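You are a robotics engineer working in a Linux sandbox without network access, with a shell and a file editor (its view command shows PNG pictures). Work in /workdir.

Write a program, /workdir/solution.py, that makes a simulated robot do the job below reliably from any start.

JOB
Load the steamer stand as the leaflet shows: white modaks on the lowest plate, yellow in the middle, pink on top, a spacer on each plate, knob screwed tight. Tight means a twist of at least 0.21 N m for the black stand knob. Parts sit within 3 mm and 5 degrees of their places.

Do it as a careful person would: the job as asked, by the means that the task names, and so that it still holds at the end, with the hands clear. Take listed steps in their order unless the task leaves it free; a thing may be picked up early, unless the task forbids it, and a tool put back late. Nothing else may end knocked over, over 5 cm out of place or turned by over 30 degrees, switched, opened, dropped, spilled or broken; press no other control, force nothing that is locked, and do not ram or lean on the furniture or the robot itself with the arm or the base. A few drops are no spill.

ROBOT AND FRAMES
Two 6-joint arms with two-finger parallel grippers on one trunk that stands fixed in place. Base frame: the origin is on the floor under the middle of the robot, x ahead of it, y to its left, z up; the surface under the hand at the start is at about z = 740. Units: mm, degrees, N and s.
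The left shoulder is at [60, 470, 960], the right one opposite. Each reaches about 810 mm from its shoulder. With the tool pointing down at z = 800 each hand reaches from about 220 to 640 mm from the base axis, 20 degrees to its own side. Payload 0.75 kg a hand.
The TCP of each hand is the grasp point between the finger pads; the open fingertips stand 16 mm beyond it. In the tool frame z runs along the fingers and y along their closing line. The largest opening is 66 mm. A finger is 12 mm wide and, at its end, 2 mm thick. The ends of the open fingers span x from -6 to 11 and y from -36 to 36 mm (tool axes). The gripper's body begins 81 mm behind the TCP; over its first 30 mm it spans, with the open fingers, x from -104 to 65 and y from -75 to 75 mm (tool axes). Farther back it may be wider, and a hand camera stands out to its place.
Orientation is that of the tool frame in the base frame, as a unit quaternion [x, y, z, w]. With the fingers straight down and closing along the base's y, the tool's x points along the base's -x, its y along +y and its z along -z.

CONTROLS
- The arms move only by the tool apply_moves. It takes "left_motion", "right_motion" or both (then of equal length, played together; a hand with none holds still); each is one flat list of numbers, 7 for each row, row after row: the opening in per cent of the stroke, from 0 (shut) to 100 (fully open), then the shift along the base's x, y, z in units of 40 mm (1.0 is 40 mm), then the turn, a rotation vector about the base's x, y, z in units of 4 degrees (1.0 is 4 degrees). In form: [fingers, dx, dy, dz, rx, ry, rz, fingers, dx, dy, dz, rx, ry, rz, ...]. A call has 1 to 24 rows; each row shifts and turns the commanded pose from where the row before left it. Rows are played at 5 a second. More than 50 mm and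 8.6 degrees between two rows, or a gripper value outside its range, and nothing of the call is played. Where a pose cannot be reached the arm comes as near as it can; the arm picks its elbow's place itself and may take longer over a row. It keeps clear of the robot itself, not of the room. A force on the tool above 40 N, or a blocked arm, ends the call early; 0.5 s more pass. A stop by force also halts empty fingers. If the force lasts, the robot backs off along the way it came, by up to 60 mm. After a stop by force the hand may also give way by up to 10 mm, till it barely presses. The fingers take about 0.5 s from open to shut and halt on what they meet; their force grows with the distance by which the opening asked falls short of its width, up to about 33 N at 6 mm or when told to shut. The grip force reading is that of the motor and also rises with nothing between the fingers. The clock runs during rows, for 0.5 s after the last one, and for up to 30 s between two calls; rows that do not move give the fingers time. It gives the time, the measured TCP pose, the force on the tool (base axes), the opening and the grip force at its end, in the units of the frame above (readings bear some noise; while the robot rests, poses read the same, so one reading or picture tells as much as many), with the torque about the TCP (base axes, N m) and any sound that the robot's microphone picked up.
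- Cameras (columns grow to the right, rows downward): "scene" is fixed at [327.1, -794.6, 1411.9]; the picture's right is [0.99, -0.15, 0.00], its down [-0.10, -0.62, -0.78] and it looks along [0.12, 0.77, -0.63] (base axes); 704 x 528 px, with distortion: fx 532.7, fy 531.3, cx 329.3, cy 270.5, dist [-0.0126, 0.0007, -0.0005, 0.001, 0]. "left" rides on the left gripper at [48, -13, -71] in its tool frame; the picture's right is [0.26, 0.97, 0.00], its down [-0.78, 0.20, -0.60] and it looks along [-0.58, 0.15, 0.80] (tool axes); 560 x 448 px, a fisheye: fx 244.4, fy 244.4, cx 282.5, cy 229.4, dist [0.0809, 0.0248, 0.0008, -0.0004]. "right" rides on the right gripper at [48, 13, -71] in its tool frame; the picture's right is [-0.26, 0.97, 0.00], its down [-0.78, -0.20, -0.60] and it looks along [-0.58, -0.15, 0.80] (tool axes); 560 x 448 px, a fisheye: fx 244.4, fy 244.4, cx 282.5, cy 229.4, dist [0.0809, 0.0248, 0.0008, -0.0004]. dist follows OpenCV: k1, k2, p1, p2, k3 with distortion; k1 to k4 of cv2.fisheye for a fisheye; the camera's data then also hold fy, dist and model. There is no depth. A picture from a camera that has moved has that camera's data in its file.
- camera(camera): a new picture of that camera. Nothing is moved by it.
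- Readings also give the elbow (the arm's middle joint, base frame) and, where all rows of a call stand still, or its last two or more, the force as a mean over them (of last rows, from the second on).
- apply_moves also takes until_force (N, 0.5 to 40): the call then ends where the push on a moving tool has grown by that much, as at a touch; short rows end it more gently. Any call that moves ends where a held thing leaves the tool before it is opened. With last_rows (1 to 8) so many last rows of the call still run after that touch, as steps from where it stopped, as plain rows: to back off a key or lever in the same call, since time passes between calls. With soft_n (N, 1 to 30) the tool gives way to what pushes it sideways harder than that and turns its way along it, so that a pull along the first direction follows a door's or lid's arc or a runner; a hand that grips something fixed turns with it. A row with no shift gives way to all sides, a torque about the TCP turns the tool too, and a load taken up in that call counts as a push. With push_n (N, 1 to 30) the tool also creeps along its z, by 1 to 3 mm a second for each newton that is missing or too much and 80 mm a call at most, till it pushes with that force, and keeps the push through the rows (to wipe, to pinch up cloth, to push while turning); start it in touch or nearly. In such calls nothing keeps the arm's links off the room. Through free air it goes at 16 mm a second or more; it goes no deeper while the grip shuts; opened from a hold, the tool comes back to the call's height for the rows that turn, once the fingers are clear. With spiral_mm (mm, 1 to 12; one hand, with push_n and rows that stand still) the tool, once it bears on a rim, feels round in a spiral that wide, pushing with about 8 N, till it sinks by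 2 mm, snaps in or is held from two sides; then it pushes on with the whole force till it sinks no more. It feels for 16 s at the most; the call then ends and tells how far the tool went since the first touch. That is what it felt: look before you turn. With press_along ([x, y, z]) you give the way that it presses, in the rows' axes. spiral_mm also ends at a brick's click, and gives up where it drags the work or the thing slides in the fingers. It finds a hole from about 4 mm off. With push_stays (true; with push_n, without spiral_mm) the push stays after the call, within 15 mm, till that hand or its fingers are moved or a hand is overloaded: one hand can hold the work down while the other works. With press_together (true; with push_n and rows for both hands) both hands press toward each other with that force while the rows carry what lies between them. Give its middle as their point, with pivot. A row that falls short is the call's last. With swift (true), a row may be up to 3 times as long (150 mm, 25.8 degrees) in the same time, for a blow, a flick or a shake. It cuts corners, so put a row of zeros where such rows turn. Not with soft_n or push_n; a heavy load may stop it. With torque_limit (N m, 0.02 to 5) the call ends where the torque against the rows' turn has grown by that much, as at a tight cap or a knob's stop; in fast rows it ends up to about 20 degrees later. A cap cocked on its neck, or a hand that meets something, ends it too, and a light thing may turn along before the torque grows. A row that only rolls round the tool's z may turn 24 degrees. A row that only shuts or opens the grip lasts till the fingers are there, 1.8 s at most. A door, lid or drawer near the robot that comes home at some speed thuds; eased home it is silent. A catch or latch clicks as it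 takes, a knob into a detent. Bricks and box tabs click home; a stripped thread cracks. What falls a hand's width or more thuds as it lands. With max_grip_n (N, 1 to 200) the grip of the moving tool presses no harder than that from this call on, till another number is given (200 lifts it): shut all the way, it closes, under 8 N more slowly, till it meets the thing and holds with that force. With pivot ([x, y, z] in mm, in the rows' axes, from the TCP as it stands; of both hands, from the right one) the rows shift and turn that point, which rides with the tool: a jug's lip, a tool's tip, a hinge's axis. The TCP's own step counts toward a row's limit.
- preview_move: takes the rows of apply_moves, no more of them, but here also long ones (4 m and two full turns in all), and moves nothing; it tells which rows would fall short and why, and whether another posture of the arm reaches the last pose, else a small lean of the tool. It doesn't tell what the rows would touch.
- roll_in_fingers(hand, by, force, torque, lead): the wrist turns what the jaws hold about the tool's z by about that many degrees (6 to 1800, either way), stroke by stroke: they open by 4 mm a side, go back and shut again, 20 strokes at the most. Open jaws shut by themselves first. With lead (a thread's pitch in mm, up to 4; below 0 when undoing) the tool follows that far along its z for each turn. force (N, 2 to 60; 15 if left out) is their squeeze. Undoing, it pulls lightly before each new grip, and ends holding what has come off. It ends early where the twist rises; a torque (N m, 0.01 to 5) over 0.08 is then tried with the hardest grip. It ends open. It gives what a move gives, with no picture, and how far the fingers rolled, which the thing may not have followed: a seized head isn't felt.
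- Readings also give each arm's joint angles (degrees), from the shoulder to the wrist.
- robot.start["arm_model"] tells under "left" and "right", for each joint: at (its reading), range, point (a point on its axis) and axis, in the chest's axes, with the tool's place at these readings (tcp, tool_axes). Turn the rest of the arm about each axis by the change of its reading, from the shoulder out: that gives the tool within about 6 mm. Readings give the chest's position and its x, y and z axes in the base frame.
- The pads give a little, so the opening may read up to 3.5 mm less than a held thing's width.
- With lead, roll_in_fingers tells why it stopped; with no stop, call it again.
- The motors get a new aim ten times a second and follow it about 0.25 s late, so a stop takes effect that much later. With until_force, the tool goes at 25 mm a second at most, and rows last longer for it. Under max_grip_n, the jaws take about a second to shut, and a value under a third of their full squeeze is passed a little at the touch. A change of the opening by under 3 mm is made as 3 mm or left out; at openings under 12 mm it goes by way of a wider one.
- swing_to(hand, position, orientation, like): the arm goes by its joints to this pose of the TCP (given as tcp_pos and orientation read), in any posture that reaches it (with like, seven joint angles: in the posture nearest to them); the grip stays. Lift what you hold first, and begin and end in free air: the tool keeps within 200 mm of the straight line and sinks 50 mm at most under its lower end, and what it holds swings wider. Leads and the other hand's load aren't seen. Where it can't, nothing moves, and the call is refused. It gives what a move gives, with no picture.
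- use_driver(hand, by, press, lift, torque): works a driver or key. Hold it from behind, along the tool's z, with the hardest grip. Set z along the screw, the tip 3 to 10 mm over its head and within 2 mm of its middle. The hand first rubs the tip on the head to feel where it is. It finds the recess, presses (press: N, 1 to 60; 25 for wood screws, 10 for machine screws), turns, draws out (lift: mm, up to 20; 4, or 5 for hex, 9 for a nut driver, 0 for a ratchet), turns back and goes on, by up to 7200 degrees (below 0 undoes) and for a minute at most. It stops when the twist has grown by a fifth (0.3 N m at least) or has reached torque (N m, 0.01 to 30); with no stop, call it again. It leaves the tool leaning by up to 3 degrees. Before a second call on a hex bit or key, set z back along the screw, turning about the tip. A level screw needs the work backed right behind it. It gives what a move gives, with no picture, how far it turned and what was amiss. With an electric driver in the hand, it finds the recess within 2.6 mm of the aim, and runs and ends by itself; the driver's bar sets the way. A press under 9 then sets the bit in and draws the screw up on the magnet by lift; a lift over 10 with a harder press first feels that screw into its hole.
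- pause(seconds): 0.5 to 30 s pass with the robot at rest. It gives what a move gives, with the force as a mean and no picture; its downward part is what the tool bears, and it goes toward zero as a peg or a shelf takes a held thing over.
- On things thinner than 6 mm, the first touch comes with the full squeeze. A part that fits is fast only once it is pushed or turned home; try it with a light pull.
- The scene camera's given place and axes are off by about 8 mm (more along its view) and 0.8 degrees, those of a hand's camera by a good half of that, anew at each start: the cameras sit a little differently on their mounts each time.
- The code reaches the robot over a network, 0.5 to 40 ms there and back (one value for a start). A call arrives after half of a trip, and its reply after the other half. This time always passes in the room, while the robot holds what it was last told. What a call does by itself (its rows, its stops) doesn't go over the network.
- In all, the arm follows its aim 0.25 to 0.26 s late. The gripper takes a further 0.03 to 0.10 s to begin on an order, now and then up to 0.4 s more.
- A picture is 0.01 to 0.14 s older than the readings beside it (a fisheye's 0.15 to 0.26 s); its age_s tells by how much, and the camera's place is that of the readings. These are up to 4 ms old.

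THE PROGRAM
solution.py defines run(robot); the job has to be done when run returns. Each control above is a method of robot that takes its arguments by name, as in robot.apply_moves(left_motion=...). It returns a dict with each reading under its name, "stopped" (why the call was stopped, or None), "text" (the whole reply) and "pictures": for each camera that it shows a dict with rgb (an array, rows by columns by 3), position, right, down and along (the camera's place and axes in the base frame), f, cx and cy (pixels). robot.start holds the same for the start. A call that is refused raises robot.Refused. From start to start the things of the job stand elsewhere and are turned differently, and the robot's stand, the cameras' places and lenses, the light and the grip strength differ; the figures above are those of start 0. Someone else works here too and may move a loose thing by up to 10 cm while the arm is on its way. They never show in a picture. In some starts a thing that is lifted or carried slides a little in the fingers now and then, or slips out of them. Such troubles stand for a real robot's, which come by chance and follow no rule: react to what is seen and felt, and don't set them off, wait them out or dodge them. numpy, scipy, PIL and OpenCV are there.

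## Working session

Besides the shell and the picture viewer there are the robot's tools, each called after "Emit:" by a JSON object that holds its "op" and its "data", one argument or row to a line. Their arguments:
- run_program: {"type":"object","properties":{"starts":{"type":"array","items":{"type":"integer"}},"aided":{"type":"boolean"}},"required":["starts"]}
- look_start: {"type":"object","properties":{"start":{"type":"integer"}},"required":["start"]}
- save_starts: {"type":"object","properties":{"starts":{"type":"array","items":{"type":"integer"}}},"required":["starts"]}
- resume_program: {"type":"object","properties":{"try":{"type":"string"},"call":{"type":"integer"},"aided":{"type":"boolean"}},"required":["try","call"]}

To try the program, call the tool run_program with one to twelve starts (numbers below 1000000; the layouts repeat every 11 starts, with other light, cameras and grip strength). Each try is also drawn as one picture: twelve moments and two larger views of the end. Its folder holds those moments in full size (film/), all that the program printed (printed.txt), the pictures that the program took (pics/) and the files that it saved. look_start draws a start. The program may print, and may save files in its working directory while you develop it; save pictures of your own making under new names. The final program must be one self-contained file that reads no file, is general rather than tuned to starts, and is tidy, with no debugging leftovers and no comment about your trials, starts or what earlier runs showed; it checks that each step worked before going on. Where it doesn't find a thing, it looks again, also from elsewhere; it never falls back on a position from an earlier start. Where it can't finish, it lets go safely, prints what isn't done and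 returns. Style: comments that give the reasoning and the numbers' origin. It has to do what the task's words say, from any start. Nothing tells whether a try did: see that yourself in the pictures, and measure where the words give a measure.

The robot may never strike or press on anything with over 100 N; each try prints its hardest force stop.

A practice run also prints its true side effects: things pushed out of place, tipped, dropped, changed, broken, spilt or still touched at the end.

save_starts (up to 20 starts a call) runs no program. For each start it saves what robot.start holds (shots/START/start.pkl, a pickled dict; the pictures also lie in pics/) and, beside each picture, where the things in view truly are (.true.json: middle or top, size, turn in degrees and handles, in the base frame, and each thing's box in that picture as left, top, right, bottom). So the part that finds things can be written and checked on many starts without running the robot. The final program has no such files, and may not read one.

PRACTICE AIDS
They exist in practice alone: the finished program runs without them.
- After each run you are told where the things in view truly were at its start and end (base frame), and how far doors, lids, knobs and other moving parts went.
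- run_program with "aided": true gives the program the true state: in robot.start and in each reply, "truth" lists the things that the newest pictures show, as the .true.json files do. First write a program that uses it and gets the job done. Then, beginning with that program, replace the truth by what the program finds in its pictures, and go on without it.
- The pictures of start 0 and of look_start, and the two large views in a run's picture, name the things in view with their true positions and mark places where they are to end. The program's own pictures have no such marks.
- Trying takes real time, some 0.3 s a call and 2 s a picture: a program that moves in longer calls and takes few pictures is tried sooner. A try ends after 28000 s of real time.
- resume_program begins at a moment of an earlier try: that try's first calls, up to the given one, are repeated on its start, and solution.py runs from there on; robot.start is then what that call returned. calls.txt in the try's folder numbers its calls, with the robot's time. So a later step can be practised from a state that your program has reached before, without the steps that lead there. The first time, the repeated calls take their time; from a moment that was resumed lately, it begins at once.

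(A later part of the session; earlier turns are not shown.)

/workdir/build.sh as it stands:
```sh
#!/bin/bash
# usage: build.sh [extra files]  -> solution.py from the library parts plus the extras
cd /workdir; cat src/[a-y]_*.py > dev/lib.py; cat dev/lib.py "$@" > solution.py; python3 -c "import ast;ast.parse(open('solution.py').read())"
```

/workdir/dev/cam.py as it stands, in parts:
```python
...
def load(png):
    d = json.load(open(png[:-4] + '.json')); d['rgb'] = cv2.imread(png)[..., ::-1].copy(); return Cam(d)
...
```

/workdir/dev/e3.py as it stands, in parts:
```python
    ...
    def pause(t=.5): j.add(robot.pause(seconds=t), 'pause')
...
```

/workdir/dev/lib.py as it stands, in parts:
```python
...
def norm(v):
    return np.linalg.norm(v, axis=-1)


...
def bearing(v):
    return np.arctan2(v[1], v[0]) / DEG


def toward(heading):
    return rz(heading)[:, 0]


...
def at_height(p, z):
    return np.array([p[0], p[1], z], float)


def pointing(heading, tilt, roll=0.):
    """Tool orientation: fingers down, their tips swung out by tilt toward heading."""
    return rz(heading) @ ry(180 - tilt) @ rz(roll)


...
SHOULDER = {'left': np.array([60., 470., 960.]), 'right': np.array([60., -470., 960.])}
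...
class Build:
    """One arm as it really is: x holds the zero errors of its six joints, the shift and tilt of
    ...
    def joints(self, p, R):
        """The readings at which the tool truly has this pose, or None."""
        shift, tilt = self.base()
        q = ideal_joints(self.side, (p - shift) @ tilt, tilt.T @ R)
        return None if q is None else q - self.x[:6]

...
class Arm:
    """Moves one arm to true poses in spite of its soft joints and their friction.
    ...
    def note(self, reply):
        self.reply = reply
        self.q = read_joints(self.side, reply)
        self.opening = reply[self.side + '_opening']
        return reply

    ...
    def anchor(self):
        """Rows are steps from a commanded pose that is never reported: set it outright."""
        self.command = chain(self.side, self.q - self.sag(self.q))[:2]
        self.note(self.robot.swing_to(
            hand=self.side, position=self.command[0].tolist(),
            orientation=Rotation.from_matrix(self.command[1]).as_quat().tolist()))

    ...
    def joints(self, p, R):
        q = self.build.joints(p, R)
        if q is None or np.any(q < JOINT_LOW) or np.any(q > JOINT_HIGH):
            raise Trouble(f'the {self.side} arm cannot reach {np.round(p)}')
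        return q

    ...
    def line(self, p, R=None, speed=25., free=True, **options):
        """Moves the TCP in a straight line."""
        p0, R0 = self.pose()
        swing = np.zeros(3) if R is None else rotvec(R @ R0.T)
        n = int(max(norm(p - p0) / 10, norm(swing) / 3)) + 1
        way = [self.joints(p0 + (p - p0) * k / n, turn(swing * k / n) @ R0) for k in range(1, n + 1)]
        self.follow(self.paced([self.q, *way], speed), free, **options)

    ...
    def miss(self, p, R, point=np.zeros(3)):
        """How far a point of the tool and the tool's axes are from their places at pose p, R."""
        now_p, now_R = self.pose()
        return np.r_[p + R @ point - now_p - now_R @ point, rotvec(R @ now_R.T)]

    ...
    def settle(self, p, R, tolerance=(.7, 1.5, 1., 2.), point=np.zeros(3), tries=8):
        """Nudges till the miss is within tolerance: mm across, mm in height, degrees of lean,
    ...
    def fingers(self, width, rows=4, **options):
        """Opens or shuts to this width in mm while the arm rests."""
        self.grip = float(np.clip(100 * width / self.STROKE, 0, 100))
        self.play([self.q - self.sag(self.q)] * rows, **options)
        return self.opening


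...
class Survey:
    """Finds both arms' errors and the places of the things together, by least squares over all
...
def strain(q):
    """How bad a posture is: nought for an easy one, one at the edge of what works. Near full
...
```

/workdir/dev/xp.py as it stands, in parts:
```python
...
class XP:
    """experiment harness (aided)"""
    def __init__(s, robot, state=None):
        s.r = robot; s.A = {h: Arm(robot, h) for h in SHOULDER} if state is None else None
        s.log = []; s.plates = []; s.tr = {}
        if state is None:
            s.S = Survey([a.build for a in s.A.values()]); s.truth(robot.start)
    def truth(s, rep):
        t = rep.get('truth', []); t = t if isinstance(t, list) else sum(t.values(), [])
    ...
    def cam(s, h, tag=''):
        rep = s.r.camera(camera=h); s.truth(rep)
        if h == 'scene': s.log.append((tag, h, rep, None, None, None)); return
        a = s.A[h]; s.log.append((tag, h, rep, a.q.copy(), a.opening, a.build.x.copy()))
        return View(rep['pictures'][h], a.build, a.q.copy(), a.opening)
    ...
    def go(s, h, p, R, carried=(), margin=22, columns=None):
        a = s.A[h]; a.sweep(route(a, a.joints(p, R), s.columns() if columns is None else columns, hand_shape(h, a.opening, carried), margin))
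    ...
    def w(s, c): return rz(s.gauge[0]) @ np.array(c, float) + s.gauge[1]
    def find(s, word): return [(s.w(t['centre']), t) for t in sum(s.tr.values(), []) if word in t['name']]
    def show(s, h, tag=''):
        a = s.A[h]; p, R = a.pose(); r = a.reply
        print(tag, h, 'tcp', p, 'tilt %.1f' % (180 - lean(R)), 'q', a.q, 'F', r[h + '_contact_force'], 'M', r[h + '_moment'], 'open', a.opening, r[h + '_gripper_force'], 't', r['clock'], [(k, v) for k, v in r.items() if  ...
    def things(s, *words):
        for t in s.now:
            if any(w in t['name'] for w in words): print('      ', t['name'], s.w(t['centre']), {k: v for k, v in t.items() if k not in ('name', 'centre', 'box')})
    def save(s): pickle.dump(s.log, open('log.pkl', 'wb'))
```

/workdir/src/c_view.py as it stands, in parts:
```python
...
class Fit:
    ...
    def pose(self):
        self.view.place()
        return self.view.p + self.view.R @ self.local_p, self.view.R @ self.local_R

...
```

```bash
cd /workdir && ls runs runs/009_start0 runs/009_start0/pics | head -150 && cat runs/009_start0/printed.txt | tail -60 && tail -20 runs/009_start0/calls.txt && cat dev/mont.py
```

```text
runs:
002_start6
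003_start0
004_start0
004_start6
005_start0
006_start0
007_start6
007_start8
008_start0
009_start0

runs/009_start0:
calls.txt
film
film.png
log.pkl
pics
printed.txt
solution.py

runs/009_start0/pics:
000_left.json
000_left.png
000_right.json
000_right.png
000_scene.json
000_scene.png
009_left.json
009_left.png
012_left.json
012_left.png
014_left.json
014_left.png
017_left.json
017_left.png
019_left.json
019_left.png
022_left.json
022_left.png
024_left.json
024_left.png
028_left.json
028_left.png
033_left.json
033_left.png
037_left.json
037_left.png
040_left.json
040_left.png
044_right.json
044_right.png
047_right.json
047_right.png
049_right.json
049_right.png
052_right.json
052_right.png
054_right.json
054_right.png
057_right.json
057_right.png
061_right.json
061_right.png
065_right.json
065_right.png
069_right.json
069_right.png
074_right.json
074_right.png
077_right.json
077_right.png
084_right.json
084_right.png
086_right.json
086_right.png
093_right.json
093_right.png
094_scene.json
094_scene.png
096_right.json
096_right.png
098_right.json
098_right.png
102_scene.json
102_scene.png
plates left 8 [18] [0. 0. 0.]
plates left 10 [20, 24] [0. 0. 0.] [ 3.62 -8.19 -0.82]
plates left 11 [23, 24] [ 5.9  -2.82  1.2 ] [ 6.02 -2.76  3.2 ]
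plates left 12 [24, 21] [0. 0. 0.] [-1.66  2.06 -1.03]
plates left 11 [24, 14, 17] [ 3.12 -1.97 -1.25] [ 1.02 -1.24  0.13] [ 4.39 -0.9  -1.96]
no pose
plates left 7 [23] [ 1.48 -0.03  0.07]
plates left 8 [24, 22] [ 0.01 -0.73  0.83] [-0.31 -1.02  0.23]
plates left 8 [24, 12] [-1.47  1.36 -0.59] [-1.07  0.52 -0.34]
plates left 3 [21] [ 1.37  2.07 -0.45]
plates left 9 [23, 18] [-1.41  2.03 -1.42] [-0.5   1.72 -2.67]
plates left 5 [20] [-0.53  0.45  0.3 ]
left [-2.28  0.23 -0.1  -0.91  3.63  1.43  0.01  0.01 -1.85  0.05 -0.11 -0.29 -4.62 -5.58 -0.06 -0.25  0.1 ] 
  sd [ 1.24  0.17  0.11  0.05  0.08  0.49 10.   10.    1.16  0.08  0.11  0.24  0.45  0.74  0.04  0.04  0.49]
plates right 0 []
plates right 0 []
plates right 10 [24, 12] [ 23.02   1.93 -16.88] [ 22.89  14.76 -21.73]
plates right 11 [15] [-0.14 -1.33 -2.54]
plates right 8 [24] [1.57 3.28 1.52]
plates right 9 [23, 17] [-2.59 -0.53 -0.76] [-2.82  1.84 -2.75]
no pose
plates right 9 [24, 11] [-2.99 -3.61 -2.57] [-23.42  -5.26   9.07]
plates right 8 [23] [ 2.33 -1.25 -0.37]
plates right 10 [24, 19] [0.55 0.14 0.46] [ 0.14 -0.02  0.48]
right [ 0.04  0.38  0.27  0.83 -3.45  0.04 -8.04 -1.06  3.37  0.18 -0.2   1.79  0.74 -5.15  0.03  0.35 -0.  ] 
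  sd [0.63 0.37 0.33 0.09 0.17 0.51 8.76 7.09 2.25 0.22 0.18 0.27 0.49 1.17 0.05 0.06 0.49]
gauge (np.float64(0.3304398672066188), array([-1.2 ,  0.85,  0.  ])) [array([0.14, 0.04, 0.03]), array([-0.07,  0.09, -0.04]), array([-0.07, -0.13,  0.01])]
miss [2.2  2.99 0.98 0.26 0.27 0.17]
miss [ 0.39  0.85 -0.27 -0.13  0.37  1.4 ]
miss [ 1.21  0.3  -0.06 -0.39  0.03  1.34]
miss [ 0.78 -0.19 -0.98 -0.58  0.39  1.22]
miss [ 0.42 -0.22 -1.38 -0.62  0.48  1.22]
       steamer stand foot [550.15 -58.98 840.  ] {'size': [140.0, 140.0, 200.0], 'yaw': -96.0, 'tilt': 0, 'foot_top_z': [740.0, 940.0]}
shut right tcp [548.83 -63.   804.22] tilt 52.6 q [  31.17   50.29   76.97   78.72   31.2  -101.69] F [-2.5, -1.0, 0.8] M [-0.11, 0.18, 0.02] open 7.6 32.9 t 143.0 []
       steamer stand foot [550.15 -58.98 840.  ] {'size': [140.0, 140.0, 200.0], 'yaw': -96.0, 'tilt': 0, 'foot_top_z': [740.0, 940.0]}
drag right tcp [518.58 -74.05 804.24] tilt 52.2 q [  32.67   44.96   88.15   92.1    27.66 -114.22] F [9.9, 0.0, -0.4] M [0.33, 0.02, 0.07] open 7.6 33.2 t 146.3 []
       steamer stand foot [520.21 -69.15 840.  ] {'size': [140.0, 140.0, 200.0], 'yaw': -101.0, 'tilt': 0, 'foot_top_z': [740.0, 940.0]}
drag right tcp [462.39 -63.57 804.44] tilt 51.8 q [  37.93   39.68   99.29  110.24   25.06 -129.78] F [6.8, -1.2, 0.0] M [-0.09, 0.22, -0.1] open 7.6 33.0 t 150.4 []
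       steamer stand foot [464.15 -58.47 840.  ] {'size': [140.0, 140.0, 200.0], 'yaw': -103.0, 'tilt': 0, 'foot_top_z': [740.0, 940.0]}
drag right tcp [408.72 -50.59 804.17] tilt 52.2 q [  43.88   36.14  107.68  130.13   25.02 -145.88] F [7.2, -2.0, 0.1] M [0.3, -0.11, 0.07] open 7.6 32.5 t 154.5 []
       steamer stand foot [410.07 -44.78 840.  ] {'size': [140.0, 140.0, 200.0], 'yaw': -103.0, 'tilt': 0, 'foot_top_z': [740.0, 940.0]}
drag right tcp [352.11 -37.73 804.  ] tilt 52.0 q [  51.26   33.11  114.6   149.6    25.39 -160.31] F [8.2, 0.2, -0.1] M [-0.22, 0.14, -0.16] open 7.6 33.0 t 158.6 []
       steamer stand foot [353.99 -32.11 840.  ] {'size': [140.0, 140.0, 200.0], 'yaw': -103.0, 'tilt': 0, 'foot_top_z': [740.0, 940.0]}
       steamer stand foot [353.99 -32.11 840.  ] {'size': [140.0, 140.0, 200.0], 'yaw': -103.0, 'tilt': 0, 'foot_top_z': [740.0, 940.0]}
open right tcp [354.57 -38.91 804.48] tilt 52.1 q [  50.82   33.13  114.5   148.62   25.59 -159.88] F [2.4, 2.3, 0.6] M [-0.13, 0.02, -0.06] open 65.5 0.1 t 160.0 []
       steamer stand foot [353.99 -32.11 840.  ] {'size': [140.0, 140.0, 200.0], 'yaw': -103.0, 'tilt': 0, 'foot_top_z': [740.0, 940.0]}
       steamer stand foot [353.99 -32.11 840.  ] {'size': [140.0, 140.0, 200.0], 'yaw': -103.0, 'tilt': 0, 'foot_top_z': [740.0, 940.0]}
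       steamer stand foot [353.99 -32.11 840.  ] {'size': [140.0, 140.0, 200.0], 'yaw': -103.0, 'tilt': 0, 'foot_top_z': [740.0, 940.0]}
61 137.3 s apply_moves
62 138.6 s apply_moves
63 139.9 s apply_moves
64 141.2 s apply_moves
65 141.2 s camera
66 143.0 s apply_moves
67 143.0 s camera
68 146.3 s apply_moves
69 150.4 s apply_moves
70 154.5 s apply_moves
71 158.6 s apply_moves
72 158.6 s camera
73 158.7 s camera
74 160.0 s apply_moves
75 160.0 s camera
76 162.5 s apply_moves
77 162.5 s camera
78 166.2 s apply_moves
79 170.9 s apply_moves
80 170.9 s camera
import sys
from PIL import Image, ImageDraw
def mont(files, out, cols=2, scale=1.0, crop=None):
    ims=[]
    for f in files:
        im=Image.open(f).convert('RGB')
        if crop: im=im.crop(crop)
        im=im.resize((int(im.width*scale),int(im.height*scale)),Image.BICUBIC)
        ImageDraw.Draw(im).text((3,3),f.split('/')[-1],fill=(255,255,0))
        ims.append(im)
    w=max(i.width for i in ims); h=max(i.height for i in ims)
    rows=(len(ims)+cols-1)//cols
    M=Image.new('RGB',(w*cols,h*rows))
    for k,im in enumerate(ims): M.paste(im,(k%cols*w,k//cols*h))
    M.save(out)
if __name__=='__main__':
    import argparse
    a=argparse.ArgumentParser(); a.add_argument('out'); a.add_argument('files',nargs='+'); a.add_argument('-c',type=int,default=2); a.add_argument('-s',type=float,default=1); a.add_argument('-r',default=None)
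    a=a.parse_args(); mont(a.files,a.out,a.c,a.s,tuple(map(int,a.r.split(','))) if a.r else None)
```

View /workdir/start0/pics/000_scene.png

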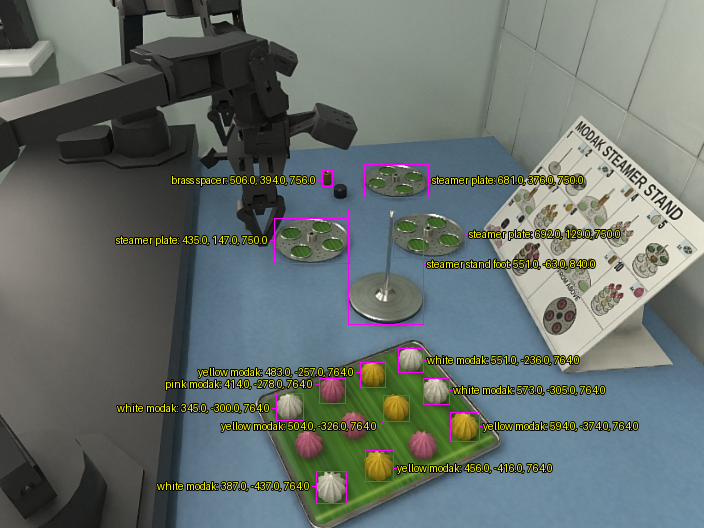

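```bash
cd /workdir && python3 dev/mont.py v/m.png runs/009_start0/pics/{074,084,096,098}_right.png runs/009_start0/pics/{009,014}_left.png -c 3 -s 1
```

```text
(no output)
```

View /workdir/v/m.png

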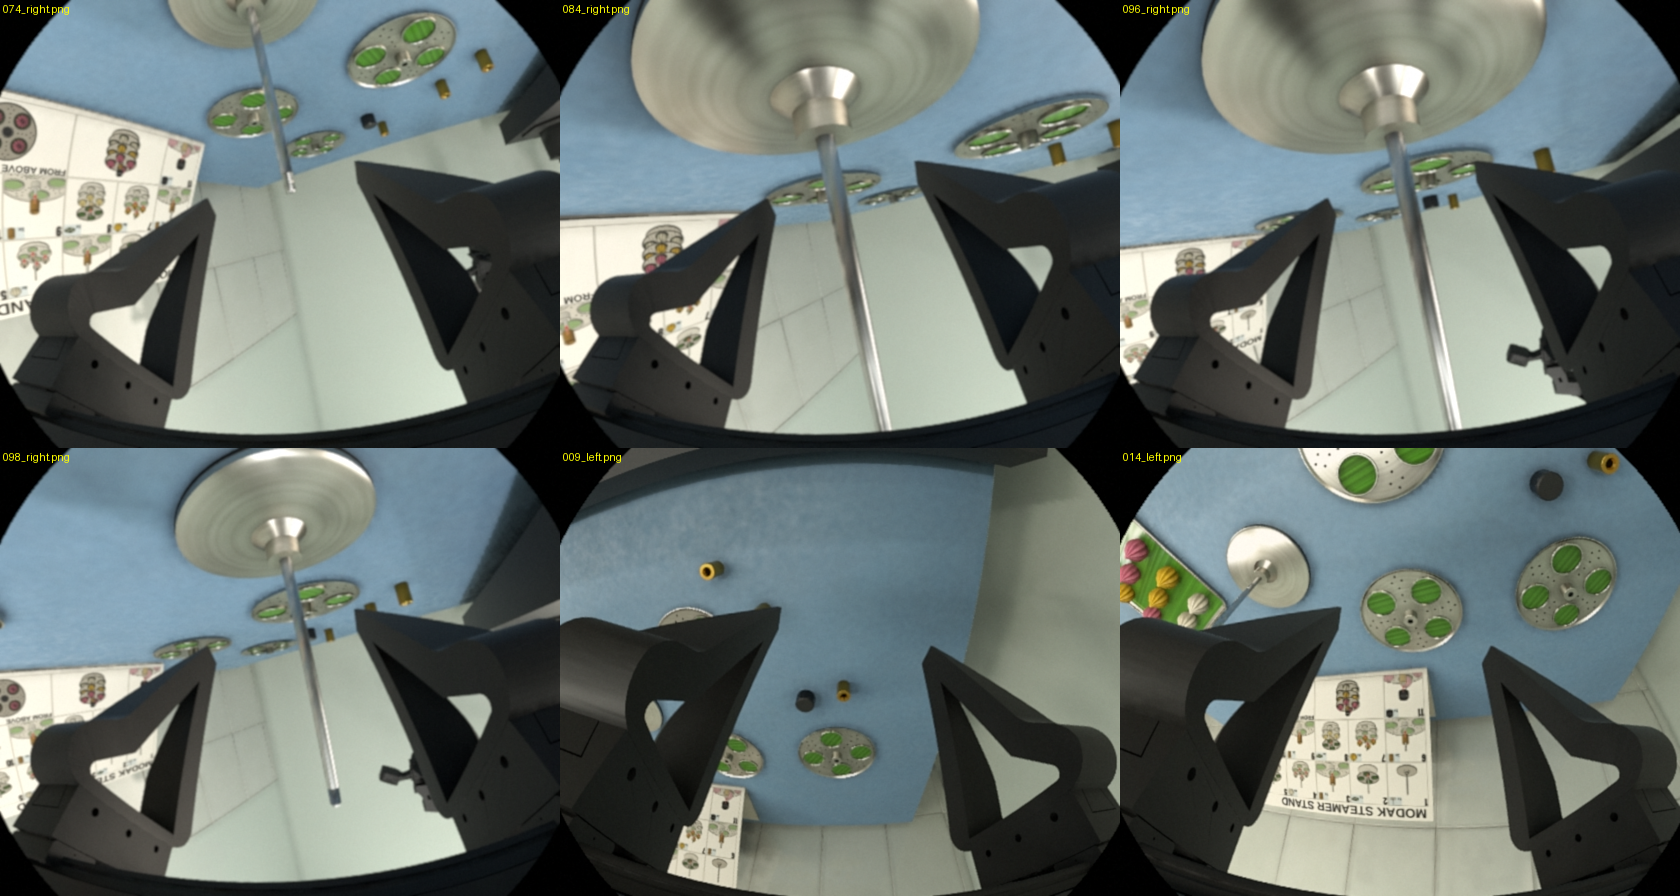

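```bash
cd /workdir && python3 - <<'E'
import re
s=open('dev/xp.py').read()
s=s.replace("""        s.r = robot; s.A = {h: Arm(robot, h) for h in SHOULDER} if state is None else None
        s.log = []; s.plates = []; s.tr = {}
        if state is None:
            s.S = Survey([a.build for a in s.A.values()]); s.truth(robot.start)
""","""        s.r = robot; s.log = []; s.plates = []; s.tr = {}
        if state is None:
            s.A = {h: Arm(robot, h) for h in SHOULDER}
            s.S = Survey([a.build for a in s.A.values()]); s.truth(robot.start)
        else:
            import base64
            st = pickle.loads(base64.b64decode(state)); s.A = {}; s.tr = st['tr']; s.gauge = st['gauge']
            rep = robot.pause(seconds=.5)
            for h in SHOULDER:
                a = Arm.__new__(Arm); b = Build.__new__(Build); b.__dict__.update(st[h]['build'])
                a.robot, a.side, a.build, a.grip, a.payload, a.bias, a.command = robot, h, b, st[h]['grip'], st[h]['payload'], st[h]['bias'], st[h]['command']
                a.note(rep); s.A[h] = a
                if a.command is None: a.anchor()
    def state(s, name):
        import base64
        st = {'tr': s.tr, 'gauge': s.gauge}
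        for h, a in s.A.items(): st[h] = dict(build=a.build.__dict__, grip=a.grip, payload=a.payload, bias=a.bias, command=a.command)
        open(f'state_{name}.py', 'w').write('STATE = %r\\n' % base64.b64encode(pickle.dumps(st))); print('STATE', name, 'clock', max(a.reply['clock'] for a in s.A.values()))
    def near(s, rep, word, p):
        t = [t for t in s.truth(rep) if word in t['name']]
        if not t: return None, None
        t = min(t, key=lambda t: norm(s.w(t['centre']) - p)); return s.w(t['centre']), t
""")
open('dev/xp.py','w').write(s)
E
./build.sh && cat > dev/mkstate.py <<'E'
import pickle, base64, sys
sys.path.insert(0,'/workdir/dev')
from lib import *
log=pickle.load(open('/workdir/runs/009_start0/log.pkl','rb')); start=pickle.load(open('/workdir/shots/0/start.pkl','rb'))
tr={}
for e in log:
    t=e[2].get('truth',[]); t=t if isinstance(t,list) else sum(t.values(),[])
    for x in t:
        L=tr.setdefault(x['name'],[]); k=[i for i,y in enumerate(L) if norm(np.array(y['centre'])-x['centre'])<15]
        if k: L[k[0]]=x
        else: L.append(x)
tr['steamer stand foot']=tr['steamer stand foot'][-1:]
for k,v in tr.items():
    for x in v: print(x)
st={'tr':tr,'gauge':(0.3304398672066188,np.array([-1.2,.85,0]))}
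for h in SHOULDER:
    b=Build(h,start); b.x=[e[5] for e in log if e[1]==h][-1]; print(h,b.x)
    st[h]=dict(build=b.__dict__,grip=100.,payload=0.,bias=np.zeros(6),command=None)
open('/workdir/dev/st9.py','w').write('STATE = %r\n'%base64.b64encode(pickle.dumps(st)))
E
python3 dev/mkstate.py
```

```text
{'name': 'steamer stand foot', 'centre': [355.0, -35.0, 840.0], 'size': [140.0, 140.0, 200.0], 'yaw': -103.0, 'tilt': 0, 'foot_top_z': [740.0, 940.0]}
{'name': 'steamer plate', 'centre': [435.0, 147.0, 750.0], 'size': [162.0, 162.0, 20.0], 'yaw': -78.0, 'tilt': 0, 'foot_top_z': [740.0, 760.0]}
{'name': 'steamer plate', 'centre': [692.0, 129.0, 750.0], 'size': [162.0, 162.0, 20.0], 'yaw': -85.0, 'tilt': 0, 'foot_top_z': [740.0, 760.0]}
{'name': 'steamer plate', 'centre': [681.0, 376.0, 750.0], 'size': [162.0, 162.0, 20.0], 'yaw': 145.0, 'tilt': 0, 'foot_top_z': [740.0, 760.0]}
{'name': 'brass spacer', 'centre': [369.0, 281.0, 756.0], 'size': [22.0, 21.0, 32.0], 'yaw': -13.0, 'tilt': 0, 'foot_top_z': [740.0, 772.0]}
{'name': 'brass spacer', 'centre': [506.0, 394.0, 756.0], 'size': [22.0, 21.0, 32.0], 'yaw': 106.0, 'tilt': 0, 'foot_top_z': [740.0, 772.0]}
{'name': 'brass spacer', 'centre': [302.0, 220.0, 756.0], 'size': [22.0, 21.0, 32.0], 'yaw': 136.0, 'tilt': 0, 'foot_top_z': [740.0, 772.0]}
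{'name': 'white modak', 'centre': [387.0, -437.0, 764.0], 'size': [38.0, 38.0, 40.0], 'yaw': 1.0, 'tilt': 0, 'foot_top_z': [744.0, 784.0]}
{'name': 'white modak', 'centre': [345.0, -300.0, 764.0], 'size': [38.0, 38.0, 40.0], 'yaw': -73.0, 'tilt': 0, 'foot_top_z': [744.0, 784.0]}
{'name': 'white modak', 'centre': [551.0, -236.0, 764.0], 'size': [38.0, 38.0, 40.0], 'yaw': -100.0, 'tilt': 0, 'foot_top_z': [744.0, 784.0]}
{'name': 'white modak', 'centre': [573.0, -305.0, 764.0], 'size': [38.0, 38.0, 40.0], 'yaw': -63.0, 'tilt': 0, 'foot_top_z': [744.0, 784.0]}
{'name': 'yellow modak', 'centre': [594.0, -374.0, 764.0], 'size': [38.0, 38.0, 40.0], 'yaw': -26.0, 'tilt': 0, 'foot_top_z': [744.0, 784.0]}
{'name': 'yellow modak', 'centre': [504.0, -326.0, 764.0], 'size': [38.0, 38.0, 40.0], 'yaw': -174.0, 'tilt': 0, 'foot_top_z': [744.0, 784.0]}
{'name': 'yellow modak', 'centre': [456.0, -416.0, 764.0], 'size': [38.0, 38.0, 40.0], 'yaw': 112.0, 'tilt': 0, 'foot_top_z': [744.0, 784.0]}
{'name': 'yellow modak', 'centre': [483.0, -257.0, 764.0], 'size': [38.0, 38.0, 40.0], 'yaw': 149.0, 'tilt': 0, 'foot_top_z': [744.0, 784.0]}
{'name': 'pink modak', 'centre': [414.0, -278.0, 764.0], 'size': [38.0, 38.0, 40.0], 'yaw': 38.0, 'tilt': 0, 'foot_top_z': [744.0, 784.0]}
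{'name': 'pink modak', 'centre': [435.0, -347.0, 764.0], 'size': [38.0, 38.0, 40.0], 'yaw': 75.0, 'tilt': 0, 'foot_top_z': [744.0, 784.0]}
{'name': 'pink modak', 'centre': [525.0, -395.0, 764.0], 'size': [38.0, 38.0, 40.0], 'yaw': -137.0, 'tilt': 0, 'foot_top_z': [744.0, 784.0]}
left [-1.99755117  0.21803022 -0.11871244 -0.91262927  3.65736186  1.424912
  0.00651288  0.00732395 -2.1356438   0.04679802 -0.09202729 -0.3190598
 -4.59787549 -5.87637005 -0.05855355 -0.23737154  0.10115524]
right [ 3.61378420e-02  3.76719697e-01  2.71408692e-01  8.34085748e-01
 -3.45001927e+00  4.07325981e-02 -8.04038193e+00 -1.05673204e+00
  3.37411277e+00  1.77882918e-01 -1.95411184e-01  1.78589456e+00
  7.43842174e-01 -5.14580808e+00  3.38177471e-02  3.52416047e-01
 -2.31114179e-03]
```

```bash
cd /workdir && cat > dev/e7.py <<'E'
def run(robot):
    x = XP(robot, STATE)
    try:
        L, Rr = x.A['left'], x.A['right']
        st = x.find('foot')[0][0]
        c = min((p for p, t in x.find('plate')), key=lambda p: norm(p - st))
        def cost(a, pts, hd, tilt):
            R = pointing(hd, tilt); return max(strain(a.build.joints(p - 10 * R[:, 2], R)) for p in pts)
        b = bearing(c - SHOULDER['left']); hd = min(b + np.array([0, 10, -10, 20, -20, 30, -30]), key=lambda h: cost(L, [at_height(c, 754), at_height(c, 850)], h, 52))
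        R = pointing(hd, 52); p = at_height(c, 761) - 8 * toward(hd); print('pick heading', hd - b, L.build.joints(p, R))
        x.go('left', p + [0, 0, 60], R); x.cam('left', 'above')
        L.line(p + [0, 0, 8], speed=15); L.settle(p + [0, 0, 8], R); x.cam('left', 'near')
        L.line(p); print(L.settle(p, R, (1, 1, 1, 2)), L.miss(p, R)); x.cam('left', 'at'); x.show('left')
        L.fingers(0, 6); x.show('left', 'shut'); x.cam('left', 'shut'); x.things('plate')
        bias = L.bias.copy()
        for dz in (40, 100):
            L.line(p + [0, 0, dz], R, free=False); print('miss', L.miss(p + [0, 0, dz], R), L.joints(p + [0, 0, dz], R) - L.q); x.show('left', 'lift'); x.cam('left', 'lift'); x.things('plate')
        L.payload = .1
        x.tr['steamer plate'] = [t for t in x.tr['steamer plate'] if norm(x.w(t['centre'])[:2] - c[:2]) > 30]
        b2 = bearing(st - SHOULDER['left'])
        for k in (-40, -30, -20, 0, 20, 30, 40): print(k, cost(L, [at_height(st, z) for z in range(780, 990, 20)], b2 + k, 52))
        h2 = min(b2 + np.array([25, -25, 35, -35]), key=lambda h: cost(L, [at_height(st, z) for z in range(780, 990, 20)], h, 52))
        R2 = pointing(h2, 52); hold = R.T @ (at_height(c, 740) - p)   # plate bottom centre in tool
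        L.line(at_height(p, 1000), R); L.line(at_height(st, 975) - R2 @ hold, R2)
        # observer
        bo = bearing(st - SHOULDER['right']) - 15; Ro = pointing(bo, 62); po = at_height(st, 895) - 60 * toward(bo)
        print('observer', Rr.build.joints(po, Ro))
        x.go('right', po - 50 * toward(bo), Ro); Rr.line(po, Ro); x.cam('right', 'obs'); x.things('plate', 'foot'); x.cam('left', 'over'); x.cam('scene')
        x.state('over')
        for d in ([0, 0], [2, 0], [0, 2], [-3.5, 0], [0, -3.5], [5, 0]):
            tip = at_height(st, 947) + [*d, 0]
            L.line(tip - R2 @ hold, R2, speed=10); ok = L.settle(tip - R2 @ hold, R2, (.5, 2, .7, 2), hold); print('offset', d, ok, L.miss(tip - R2 @ hold, R2, hold))
            x.cam('right', 'obs'); x.things('plate', 'foot')
            L.line(at_height(tip, 918) - R2 @ hold, R2, speed=3, free=False); print('   down', L.miss(at_height(tip, 918) - R2 @ hold, R2, hold)); x.show('left')
            x.cam('right', 'obs'); x.things('plate', 'foot')
            L.line(at_height(L.pose()[0], (tip - R2 @ hold)[2] + 10), R2, speed=4, free=False); x.truth(L.reply)
    finally: x.save()
E
./build.sh dev/xp.py dev/st9.py dev/e7.py
```

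```text
(no output)
```

Emit:
{"op": "resume_program", "data": {
  "try": "009_start0",
  "call": 80,
  "aided": true
}}

```text
start 0: the program ran to its end; ended at 316 s after 86 calls; force stops 0; side effects: none; picture: runs/010_start0/film.png
truly, at the start (base frame, mm): steamer stand foot middle [551.0, -63.0, 840.0], turned -96.0 degrees; steamer plate middle [435.0, 147.0, 750.0], turned -78.0 degrees; brass spacer middle [369.0, 281.0, 756.0], turned -13.0 degrees; white modak middle [387.0, -437.0, 764.0], turned 1.0 degrees; white modak middle [345.0, -300.0, 764.0], turned -73.0 degrees; white modak middle [551.0, -236.0, 764.0], turned -100.0 degrees; white modak middle [573.0, -305.0, 764.0], turned -63.0 degrees; steamer plate middle [692.0, 129.0, 750.0], turned -85.0 degrees; brass spacer middle [506.0, 394.0, 756.0], turned 106.0 degrees; yellow modak middle [594.0, -374.0, 764.0], turned -26.0 degrees; yellow modak middle [504.0, -326.0, 764.0], turned -174.0 degrees; yellow modak middle [456.0, -416.0, 764.0], turned 112.0 degrees; yellow modak middle [483.0, -257.0, 764.0], turned 149.0 degrees; steamer plate middle [681.0, 376.0, 750.0], turned 145.0 degrees; brass spacer middle [302.0, 220.0, 756.0], turned 136.0 degrees; pink modak middle [414.0, -278.0, 764.0], turned 38.0 degrees
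truly, at the end (base frame, mm): steamer stand foot middle [355.0, -35.0, 840.0], turned -103.0 degrees; steamer plate middle [443.0, 136.0, 750.0], turned -74.0 degrees; brass spacer middle [369.0, 281.0, 756.0], turned -13.0 degrees; white modak middle [387.0, -437.0, 764.0], turned 1.0 degrees; white modak middle [345.0, -300.0, 764.0], turned -73.0 degrees; white modak middle [551.0, -236.0, 764.0], turned -100.0 degrees; white modak middle [573.0, -305.0, 764.0], turned -63.0 degrees; steamer plate middle [692.0, 129.0, 750.0], turned -85.0 degrees; brass spacer middle [506.0, 394.0, 756.0], turned 106.0 degrees; yellow modak middle [594.0, -374.0, 764.0], turned -26.0 degrees; yellow modak middle [504.0, -326.0, 764.0], turned -174.0 degrees; yellow modak middle [456.0, -416.0, 764.0], turned 112.0 degrees; yellow modak middle [483.0, -257.0, 764.0], turned 149.0 degrees; steamer plate middle [681.0, 376.0, 750.0], turned 145.0 degrees; brass spacer middle [302.0, 220.0, 756.0], turned 136.0 degrees; pink modak middle [414.0, -278.0, 764.0], turned 38.0 degrees
0.0, 140.0, 200.0], 'yaw': -103.0, 'tilt': 0, 'foot_top_z': [740.0, 940.0]}
       steamer plate [441.01 139.4  750.  ] {'size': [162.0, 162.0, 20.0], 'yaw': -74.0, 'tilt': 0, 'foot_top_z': [740.0, 760.0]}
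       steamer plate [690.04 133.84 750.  ] {'size': [162.0, 162.0, 20.0], 'yaw': -85.0, 'tilt': 0, 'foot_top_z': [740.0, 760.0]}
       steamer plate [677.62 380.77 750.  ] {'size': [162.0, 162.0, 20.0], 'yaw': 145.0, 'tilt': 0, 'foot_top_z': [740.0, 760.0]}
   down [ 0.83  1.01 -1.92  0.1   0.08 -0.05]
 left tcp [345.87 -33.25 940.9 ] tilt 52.1 q [-69.93  27.23  88.96  62.42  37.53 -89.4 ] F [0.1, -1.7, -0.5] M [-0.1, 0.06, -0.02] open 0.0 22.8 t 290.8 []
       steamer stand foot [354.  -32.1 840. ] {'size': [140.0, 140.0, 200.0], 'yaw': -103.0, 'tilt': 0, 'foot_top_z': [740.0, 940.0]}
       steamer plate [441.01 139.4  750.  ] {'size': [162.0, 162.0, 20.0], 'yaw': -74.0, 'tilt': 0, 'foot_top_z': [740.0, 760.0]}
       steamer plate [690.04 133.84 750.  ] {'size': [162.0, 162.0, 20.0], 'yaw': -85.0, 'tilt': 0, 'foot_top_z': [740.0, 760.0]}
       steamer plate [677.62 380.77 750.  ] {'size': [162.0, 162.0, 20.0], 'yaw': 145.0, 'tilt': 0, 'foot_top_z': [740.0, 760.0]}
offset [5, 0] False [ 0.24  0.58 -0.81  0.31  0.   -0.6 ]
       steamer stand foot [354.  -32.1 840. ] {'size': [140.0, 140.0, 200.0], 'yaw': -103.0, 'tilt': 0, 'foot_top_z': [740.0, 940.0]}
       steamer plate [441.01 139.4  750.  ] {'size': [162.0, 162.0, 20.0], 'yaw': -74.0, 'tilt': 0, 'foot_top_z': [740.0, 760.0]}
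       steamer plate [690.04 133.84 750.  ] {'size': [162.0, 162.0, 20.0], 'yaw': -85.0, 'tilt': 0, 'foot_top_z': [740.0, 760.0]}
       steamer plate [677.62 380.77 750.  ] {'size': [162.0, 162.0, 20.0], 'yaw': 145.0, 'tilt': 0, 'foot_top_z': [740.0, 760.0]}
   down [ 0.65  0.48 -1.33  0.32 -0.03 -0.09]
 left tcp [351.08 -29.14 940.31] tilt 52.1 q [-69.12  26.85  89.74  62.77  36.58 -89.63] F [-1.2, 2.5, -0.8] M [-0.06, 0.0, -0.05] open 0.0 22.9 t 311.9 []
       steamer stand foot [354.  -32.1 840. ] {'size': [140.0, 140.0, 200.0], 'yaw': -103.0, 'tilt': 0, 'foot_top_z': [740.0, 940.0]}
       steamer plate [441.01 139.4  750.  ] {'size': [162.0, 162.0, 20.0], 'yaw': -74.0, 'tilt': 0, 'foot_top_z': [740.0, 760.0]}
       steamer plate [690.04 133.84 750.  ] {'size': [162.0, 162.0, 20.0], 'yaw': -85.0, 'tilt': 0, 'foot_top_z': [740.0, 760.0]}
       steamer plate [677.62 380.77 750.  ] {'size': [162.0, 162.0, 20.0], 'yaw': 145.0, 'tilt': 0, 'foot_top_z': [740.0, 760.0]}
```

```bash
cd /workdir && head -30 runs/010_start0/printed.txt | cut -c1-260; ls runs/010_start0/pics | grep png | head -12; python3 dev/mont.py v/m.png $(ls runs/010_start0/pics/*left.png | head -7 | tail -6) -c 3
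```

```text
pick heading -29.999999999999993 [ -25.25   38.08  117.23 -115.08   33.42  150.11]
False [ 0.22  2.13 -1.67 -0.08  0.34  1.74]
 left tcp [430.06 155.78 762.67] tilt 52.0 q [ -25.09   38.09  116.48 -112.39   33.77  149.  ] F [-3.1, 0.9, 3.3] M [0.01, -0.26, -0.02] open 65.9 0.0 t 195.7 []
shut left tcp [431.22 156.53 762.82] tilt 52.1 q [ -24.98   38.09  116.47 -112.62   33.73  149.1 ] F [-0.7, 0.8, 2.3] M [-0.02, -0.02, -0.05] open 0.0 22.7 t 197.4 []
       steamer plate [441.01 139.4  750.  ] {'size': [162.0, 162.0, 20.0], 'yaw': -74.0, 'tilt': 0, 'foot_top_z': [740.0, 760.0]}
       steamer plate [690.04 133.84 750.  ] {'size': [162.0, 162.0, 20.0], 'yaw': -85.0, 'tilt': 0, 'foot_top_z': [740.0, 760.0]}
       steamer plate [677.62 380.77 750.  ] {'size': [162.0, 162.0, 20.0], 'yaw': 145.0, 'tilt': 0, 'foot_top_z': [740.0, 760.0]}
miss [-0.19 -1.87  3.68 -0.58 -0.4  -0.13] [-0.12 -0.35  0.14 -0.58  0.4   0.51]
lift left tcp [430.47 159.77 797.32] tilt 51.3 q [ -25.11   31.48  118.49 -107.43   30.9   140.88] F [-0.4, -0.5, 0.9] M [0.07, 0.05, 0.07] open 0.0 22.5 t 199.8 []
       steamer plate [441.01 139.4  750.  ] {'size': [162.0, 162.0, 20.0], 'yaw': -74.0, 'tilt': 0, 'foot_top_z': [740.0, 760.0]}
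       steamer plate [690.04 133.84 750.  ] {'size': [162.0, 162.0, 20.0], 'yaw': -85.0, 'tilt': 0, 'foot_top_z': [740.0, 760.0]}
       steamer plate [677.62 380.77 750.  ] {'size': [162.0, 162.0, 20.0], 'yaw': 145.0, 'tilt': 0, 'foot_top_z': [740.0, 760.0]}
miss [-1.81  0.36  1.96  0.02  0.38 -0.21] [ 0.04 -0.44  0.11  1.19  0.22 -1.3 ]
lift left tcp [432.1  157.55 859.04] tilt 52.1 q [-25.26  21.91 118.68 -95.31  29.1  125.99] F [4.6, -2.2, 0.4] M [0.13, 0.03, 0.07] open 0.0 22.2 t 202.3 []
       steamer plate [441.01 139.4  750.  ] {'size': [162.0, 162.0, 20.0], 'yaw': -74.0, 'tilt': 0, 'foot_top_z': [740.0, 760.0]}
       steamer plate [690.04 133.84 750.  ] {'size': [162.0, 162.0, 20.0], 'yaw': -85.0, 'tilt': 0, 'foot_top_z': [740.0, 760.0]}
       steamer plate [677.62 380.77 750.  ] {'size': [162.0, 162.0, 20.0], 'yaw': 145.0, 'tilt': 0, 'foot_top_z': [740.0, 760.0]}
-40 0
-30 0.0012813276315448046
-20 0.28853334989375157
0 2.5409230613772253
20 0.29669649518419905
30 0.001847656453070626
40 0
observer [  66.34   15.68  129.32 -136.94   36.27  153.58]
       steamer stand foot [354.  -32.1 840. ] {'size': [140.0, 140.0, 200.0], 'yaw': -103.0, 'tilt': 0, 'foot_top_z': [740.0, 940.0]}
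       steamer plate [441.01 139.4  750.  ] {'size': [162.0, 162.0, 20.0], 'yaw': -74.0, 'tilt': 0, 'foot_top_z': [740.0, 760.0]}
       steamer plate [690.04 133.84 750.  ] {'size': [162.0, 162.0, 20.0], 'yaw': -85.0, 'tilt': 0, 'foot_top_z': [740.0, 760.0]}
       steamer plate [677.62 380.77 750.  ] {'size': [162.0, 162.0, 20.0], 'yaw': 145.0, 'tilt': 0, 'foot_top_z': [740.0, 760.0]}
STATE over clock 221.0
103_scene.png
108_left.png
111_left.png
122_left.png
124_left.png
126_left.png
129_left.png
137_right.png
138_left.png
139_scene.png
142_right.png
144_right.png
```

View /workdir/v/m.png

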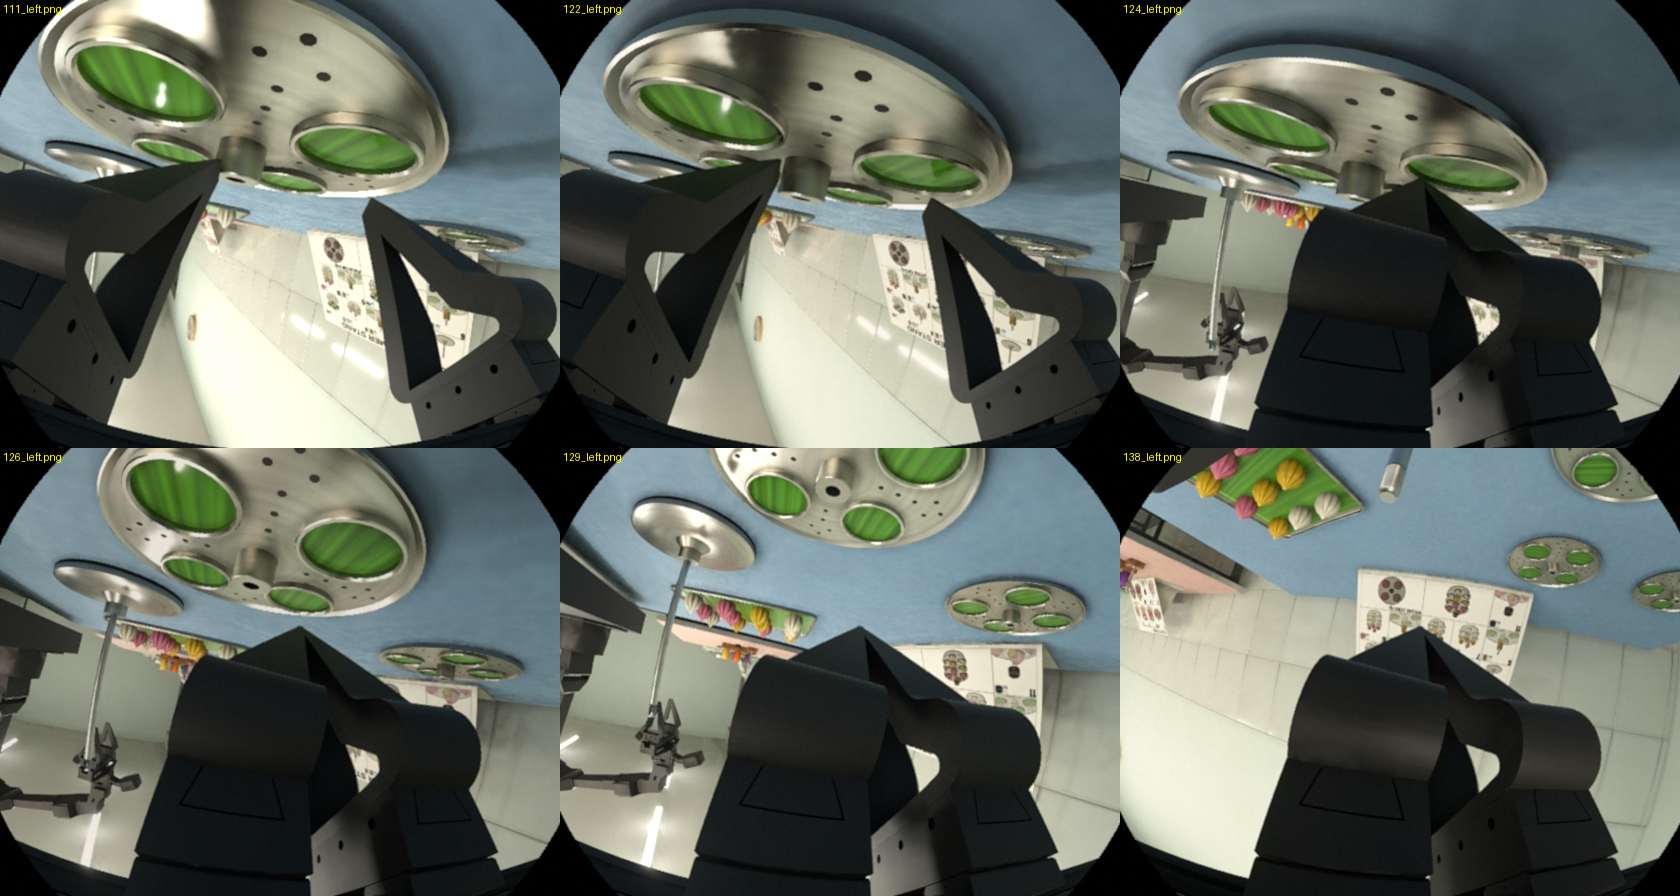

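```bash
cd /workdir && python3 dev/mont.py v/m.png runs/006_start0/pics/{016,020,025,030}_left.png runs/010_start0/pics/{122,138}_left.png -c 2 -s 3 -r 150,130,430,270; grep -n "open" runs/006_start0/printed.txt | cut -c1-200 | head -20
```

```text
1: right cmd [ 400. -330. 1000.] pos [396.7, -332.7, 993.4] F [-5.2, -3.0, -1.7] open 65.9 0.0 []
2: right cmd [ 400. -330. 1000.] pos [396.7, -332.6, 993.7] F [-6.4, -2.9, -2.7] open 43.6 0.0 []
3: right cmd [ 400. -330. 1000.] pos [397.2, -332.3, 993.7] F [-4.8, -2.8, -1.1] open 21.6 0.0 []
4: right cmd [ 400. -330. 1000.] pos [397.4, -332.3, 993.7] F [-4.5, -2.9, -1.6] open 0.0 25.8 []
5:before right cmd [555.44 -47.04 877.52] pos [549.6, -58.8, 902.4] F [-11.4, -8.3, -2.6] open 65.9 0.0 []
6:shut right cmd [555.44 -47.04 877.52] pos [555.4, -65.5, 904.6] F [-11.3, -9.6, 0.7] open 7.6 32.9 []
7:lift right cmd [555.44 -47.04 889.52] pos [552.5, -66.5, 904.6] F [-17.4, -14.5, -7.0] open 7.6 32.7 []
9:lift right cmd [555.44 -47.04 901.52] pos [549.5, -68.3, 906.3] F [-20.7, -17.8, -12.1] open 7.6 32.6 []
11:lift right cmd [555.44 -47.04 913.52] pos [552.6, -65.5, 920.8] F [3.3, 2.2, -9.3] open 7.6 33.0 []
13:lift right cmd [555.44 -47.04 925.52] pos [551.1, -67.1, 930.5] F [-7.3, -6.3, -12.3] open 7.6 32.9 []
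17:moved right cmd [350.   -40.   925.52] pos [544.2, -67.4, 901.5] F [-18.4, -14.0, -0.7] open 7.6 32.9 [('stops so far', '1, the hardest at 40 N'), ('stopped in row 3 (right hand)', 'the force on th
18:down right cmd [350.   -40.   877.52] pos [553.8, -59.1, 905.1] F [-1.0, -1.2, 28.2] open 7.6 33.5 [('stops so far', '1, the hardest at 40 N')]
```

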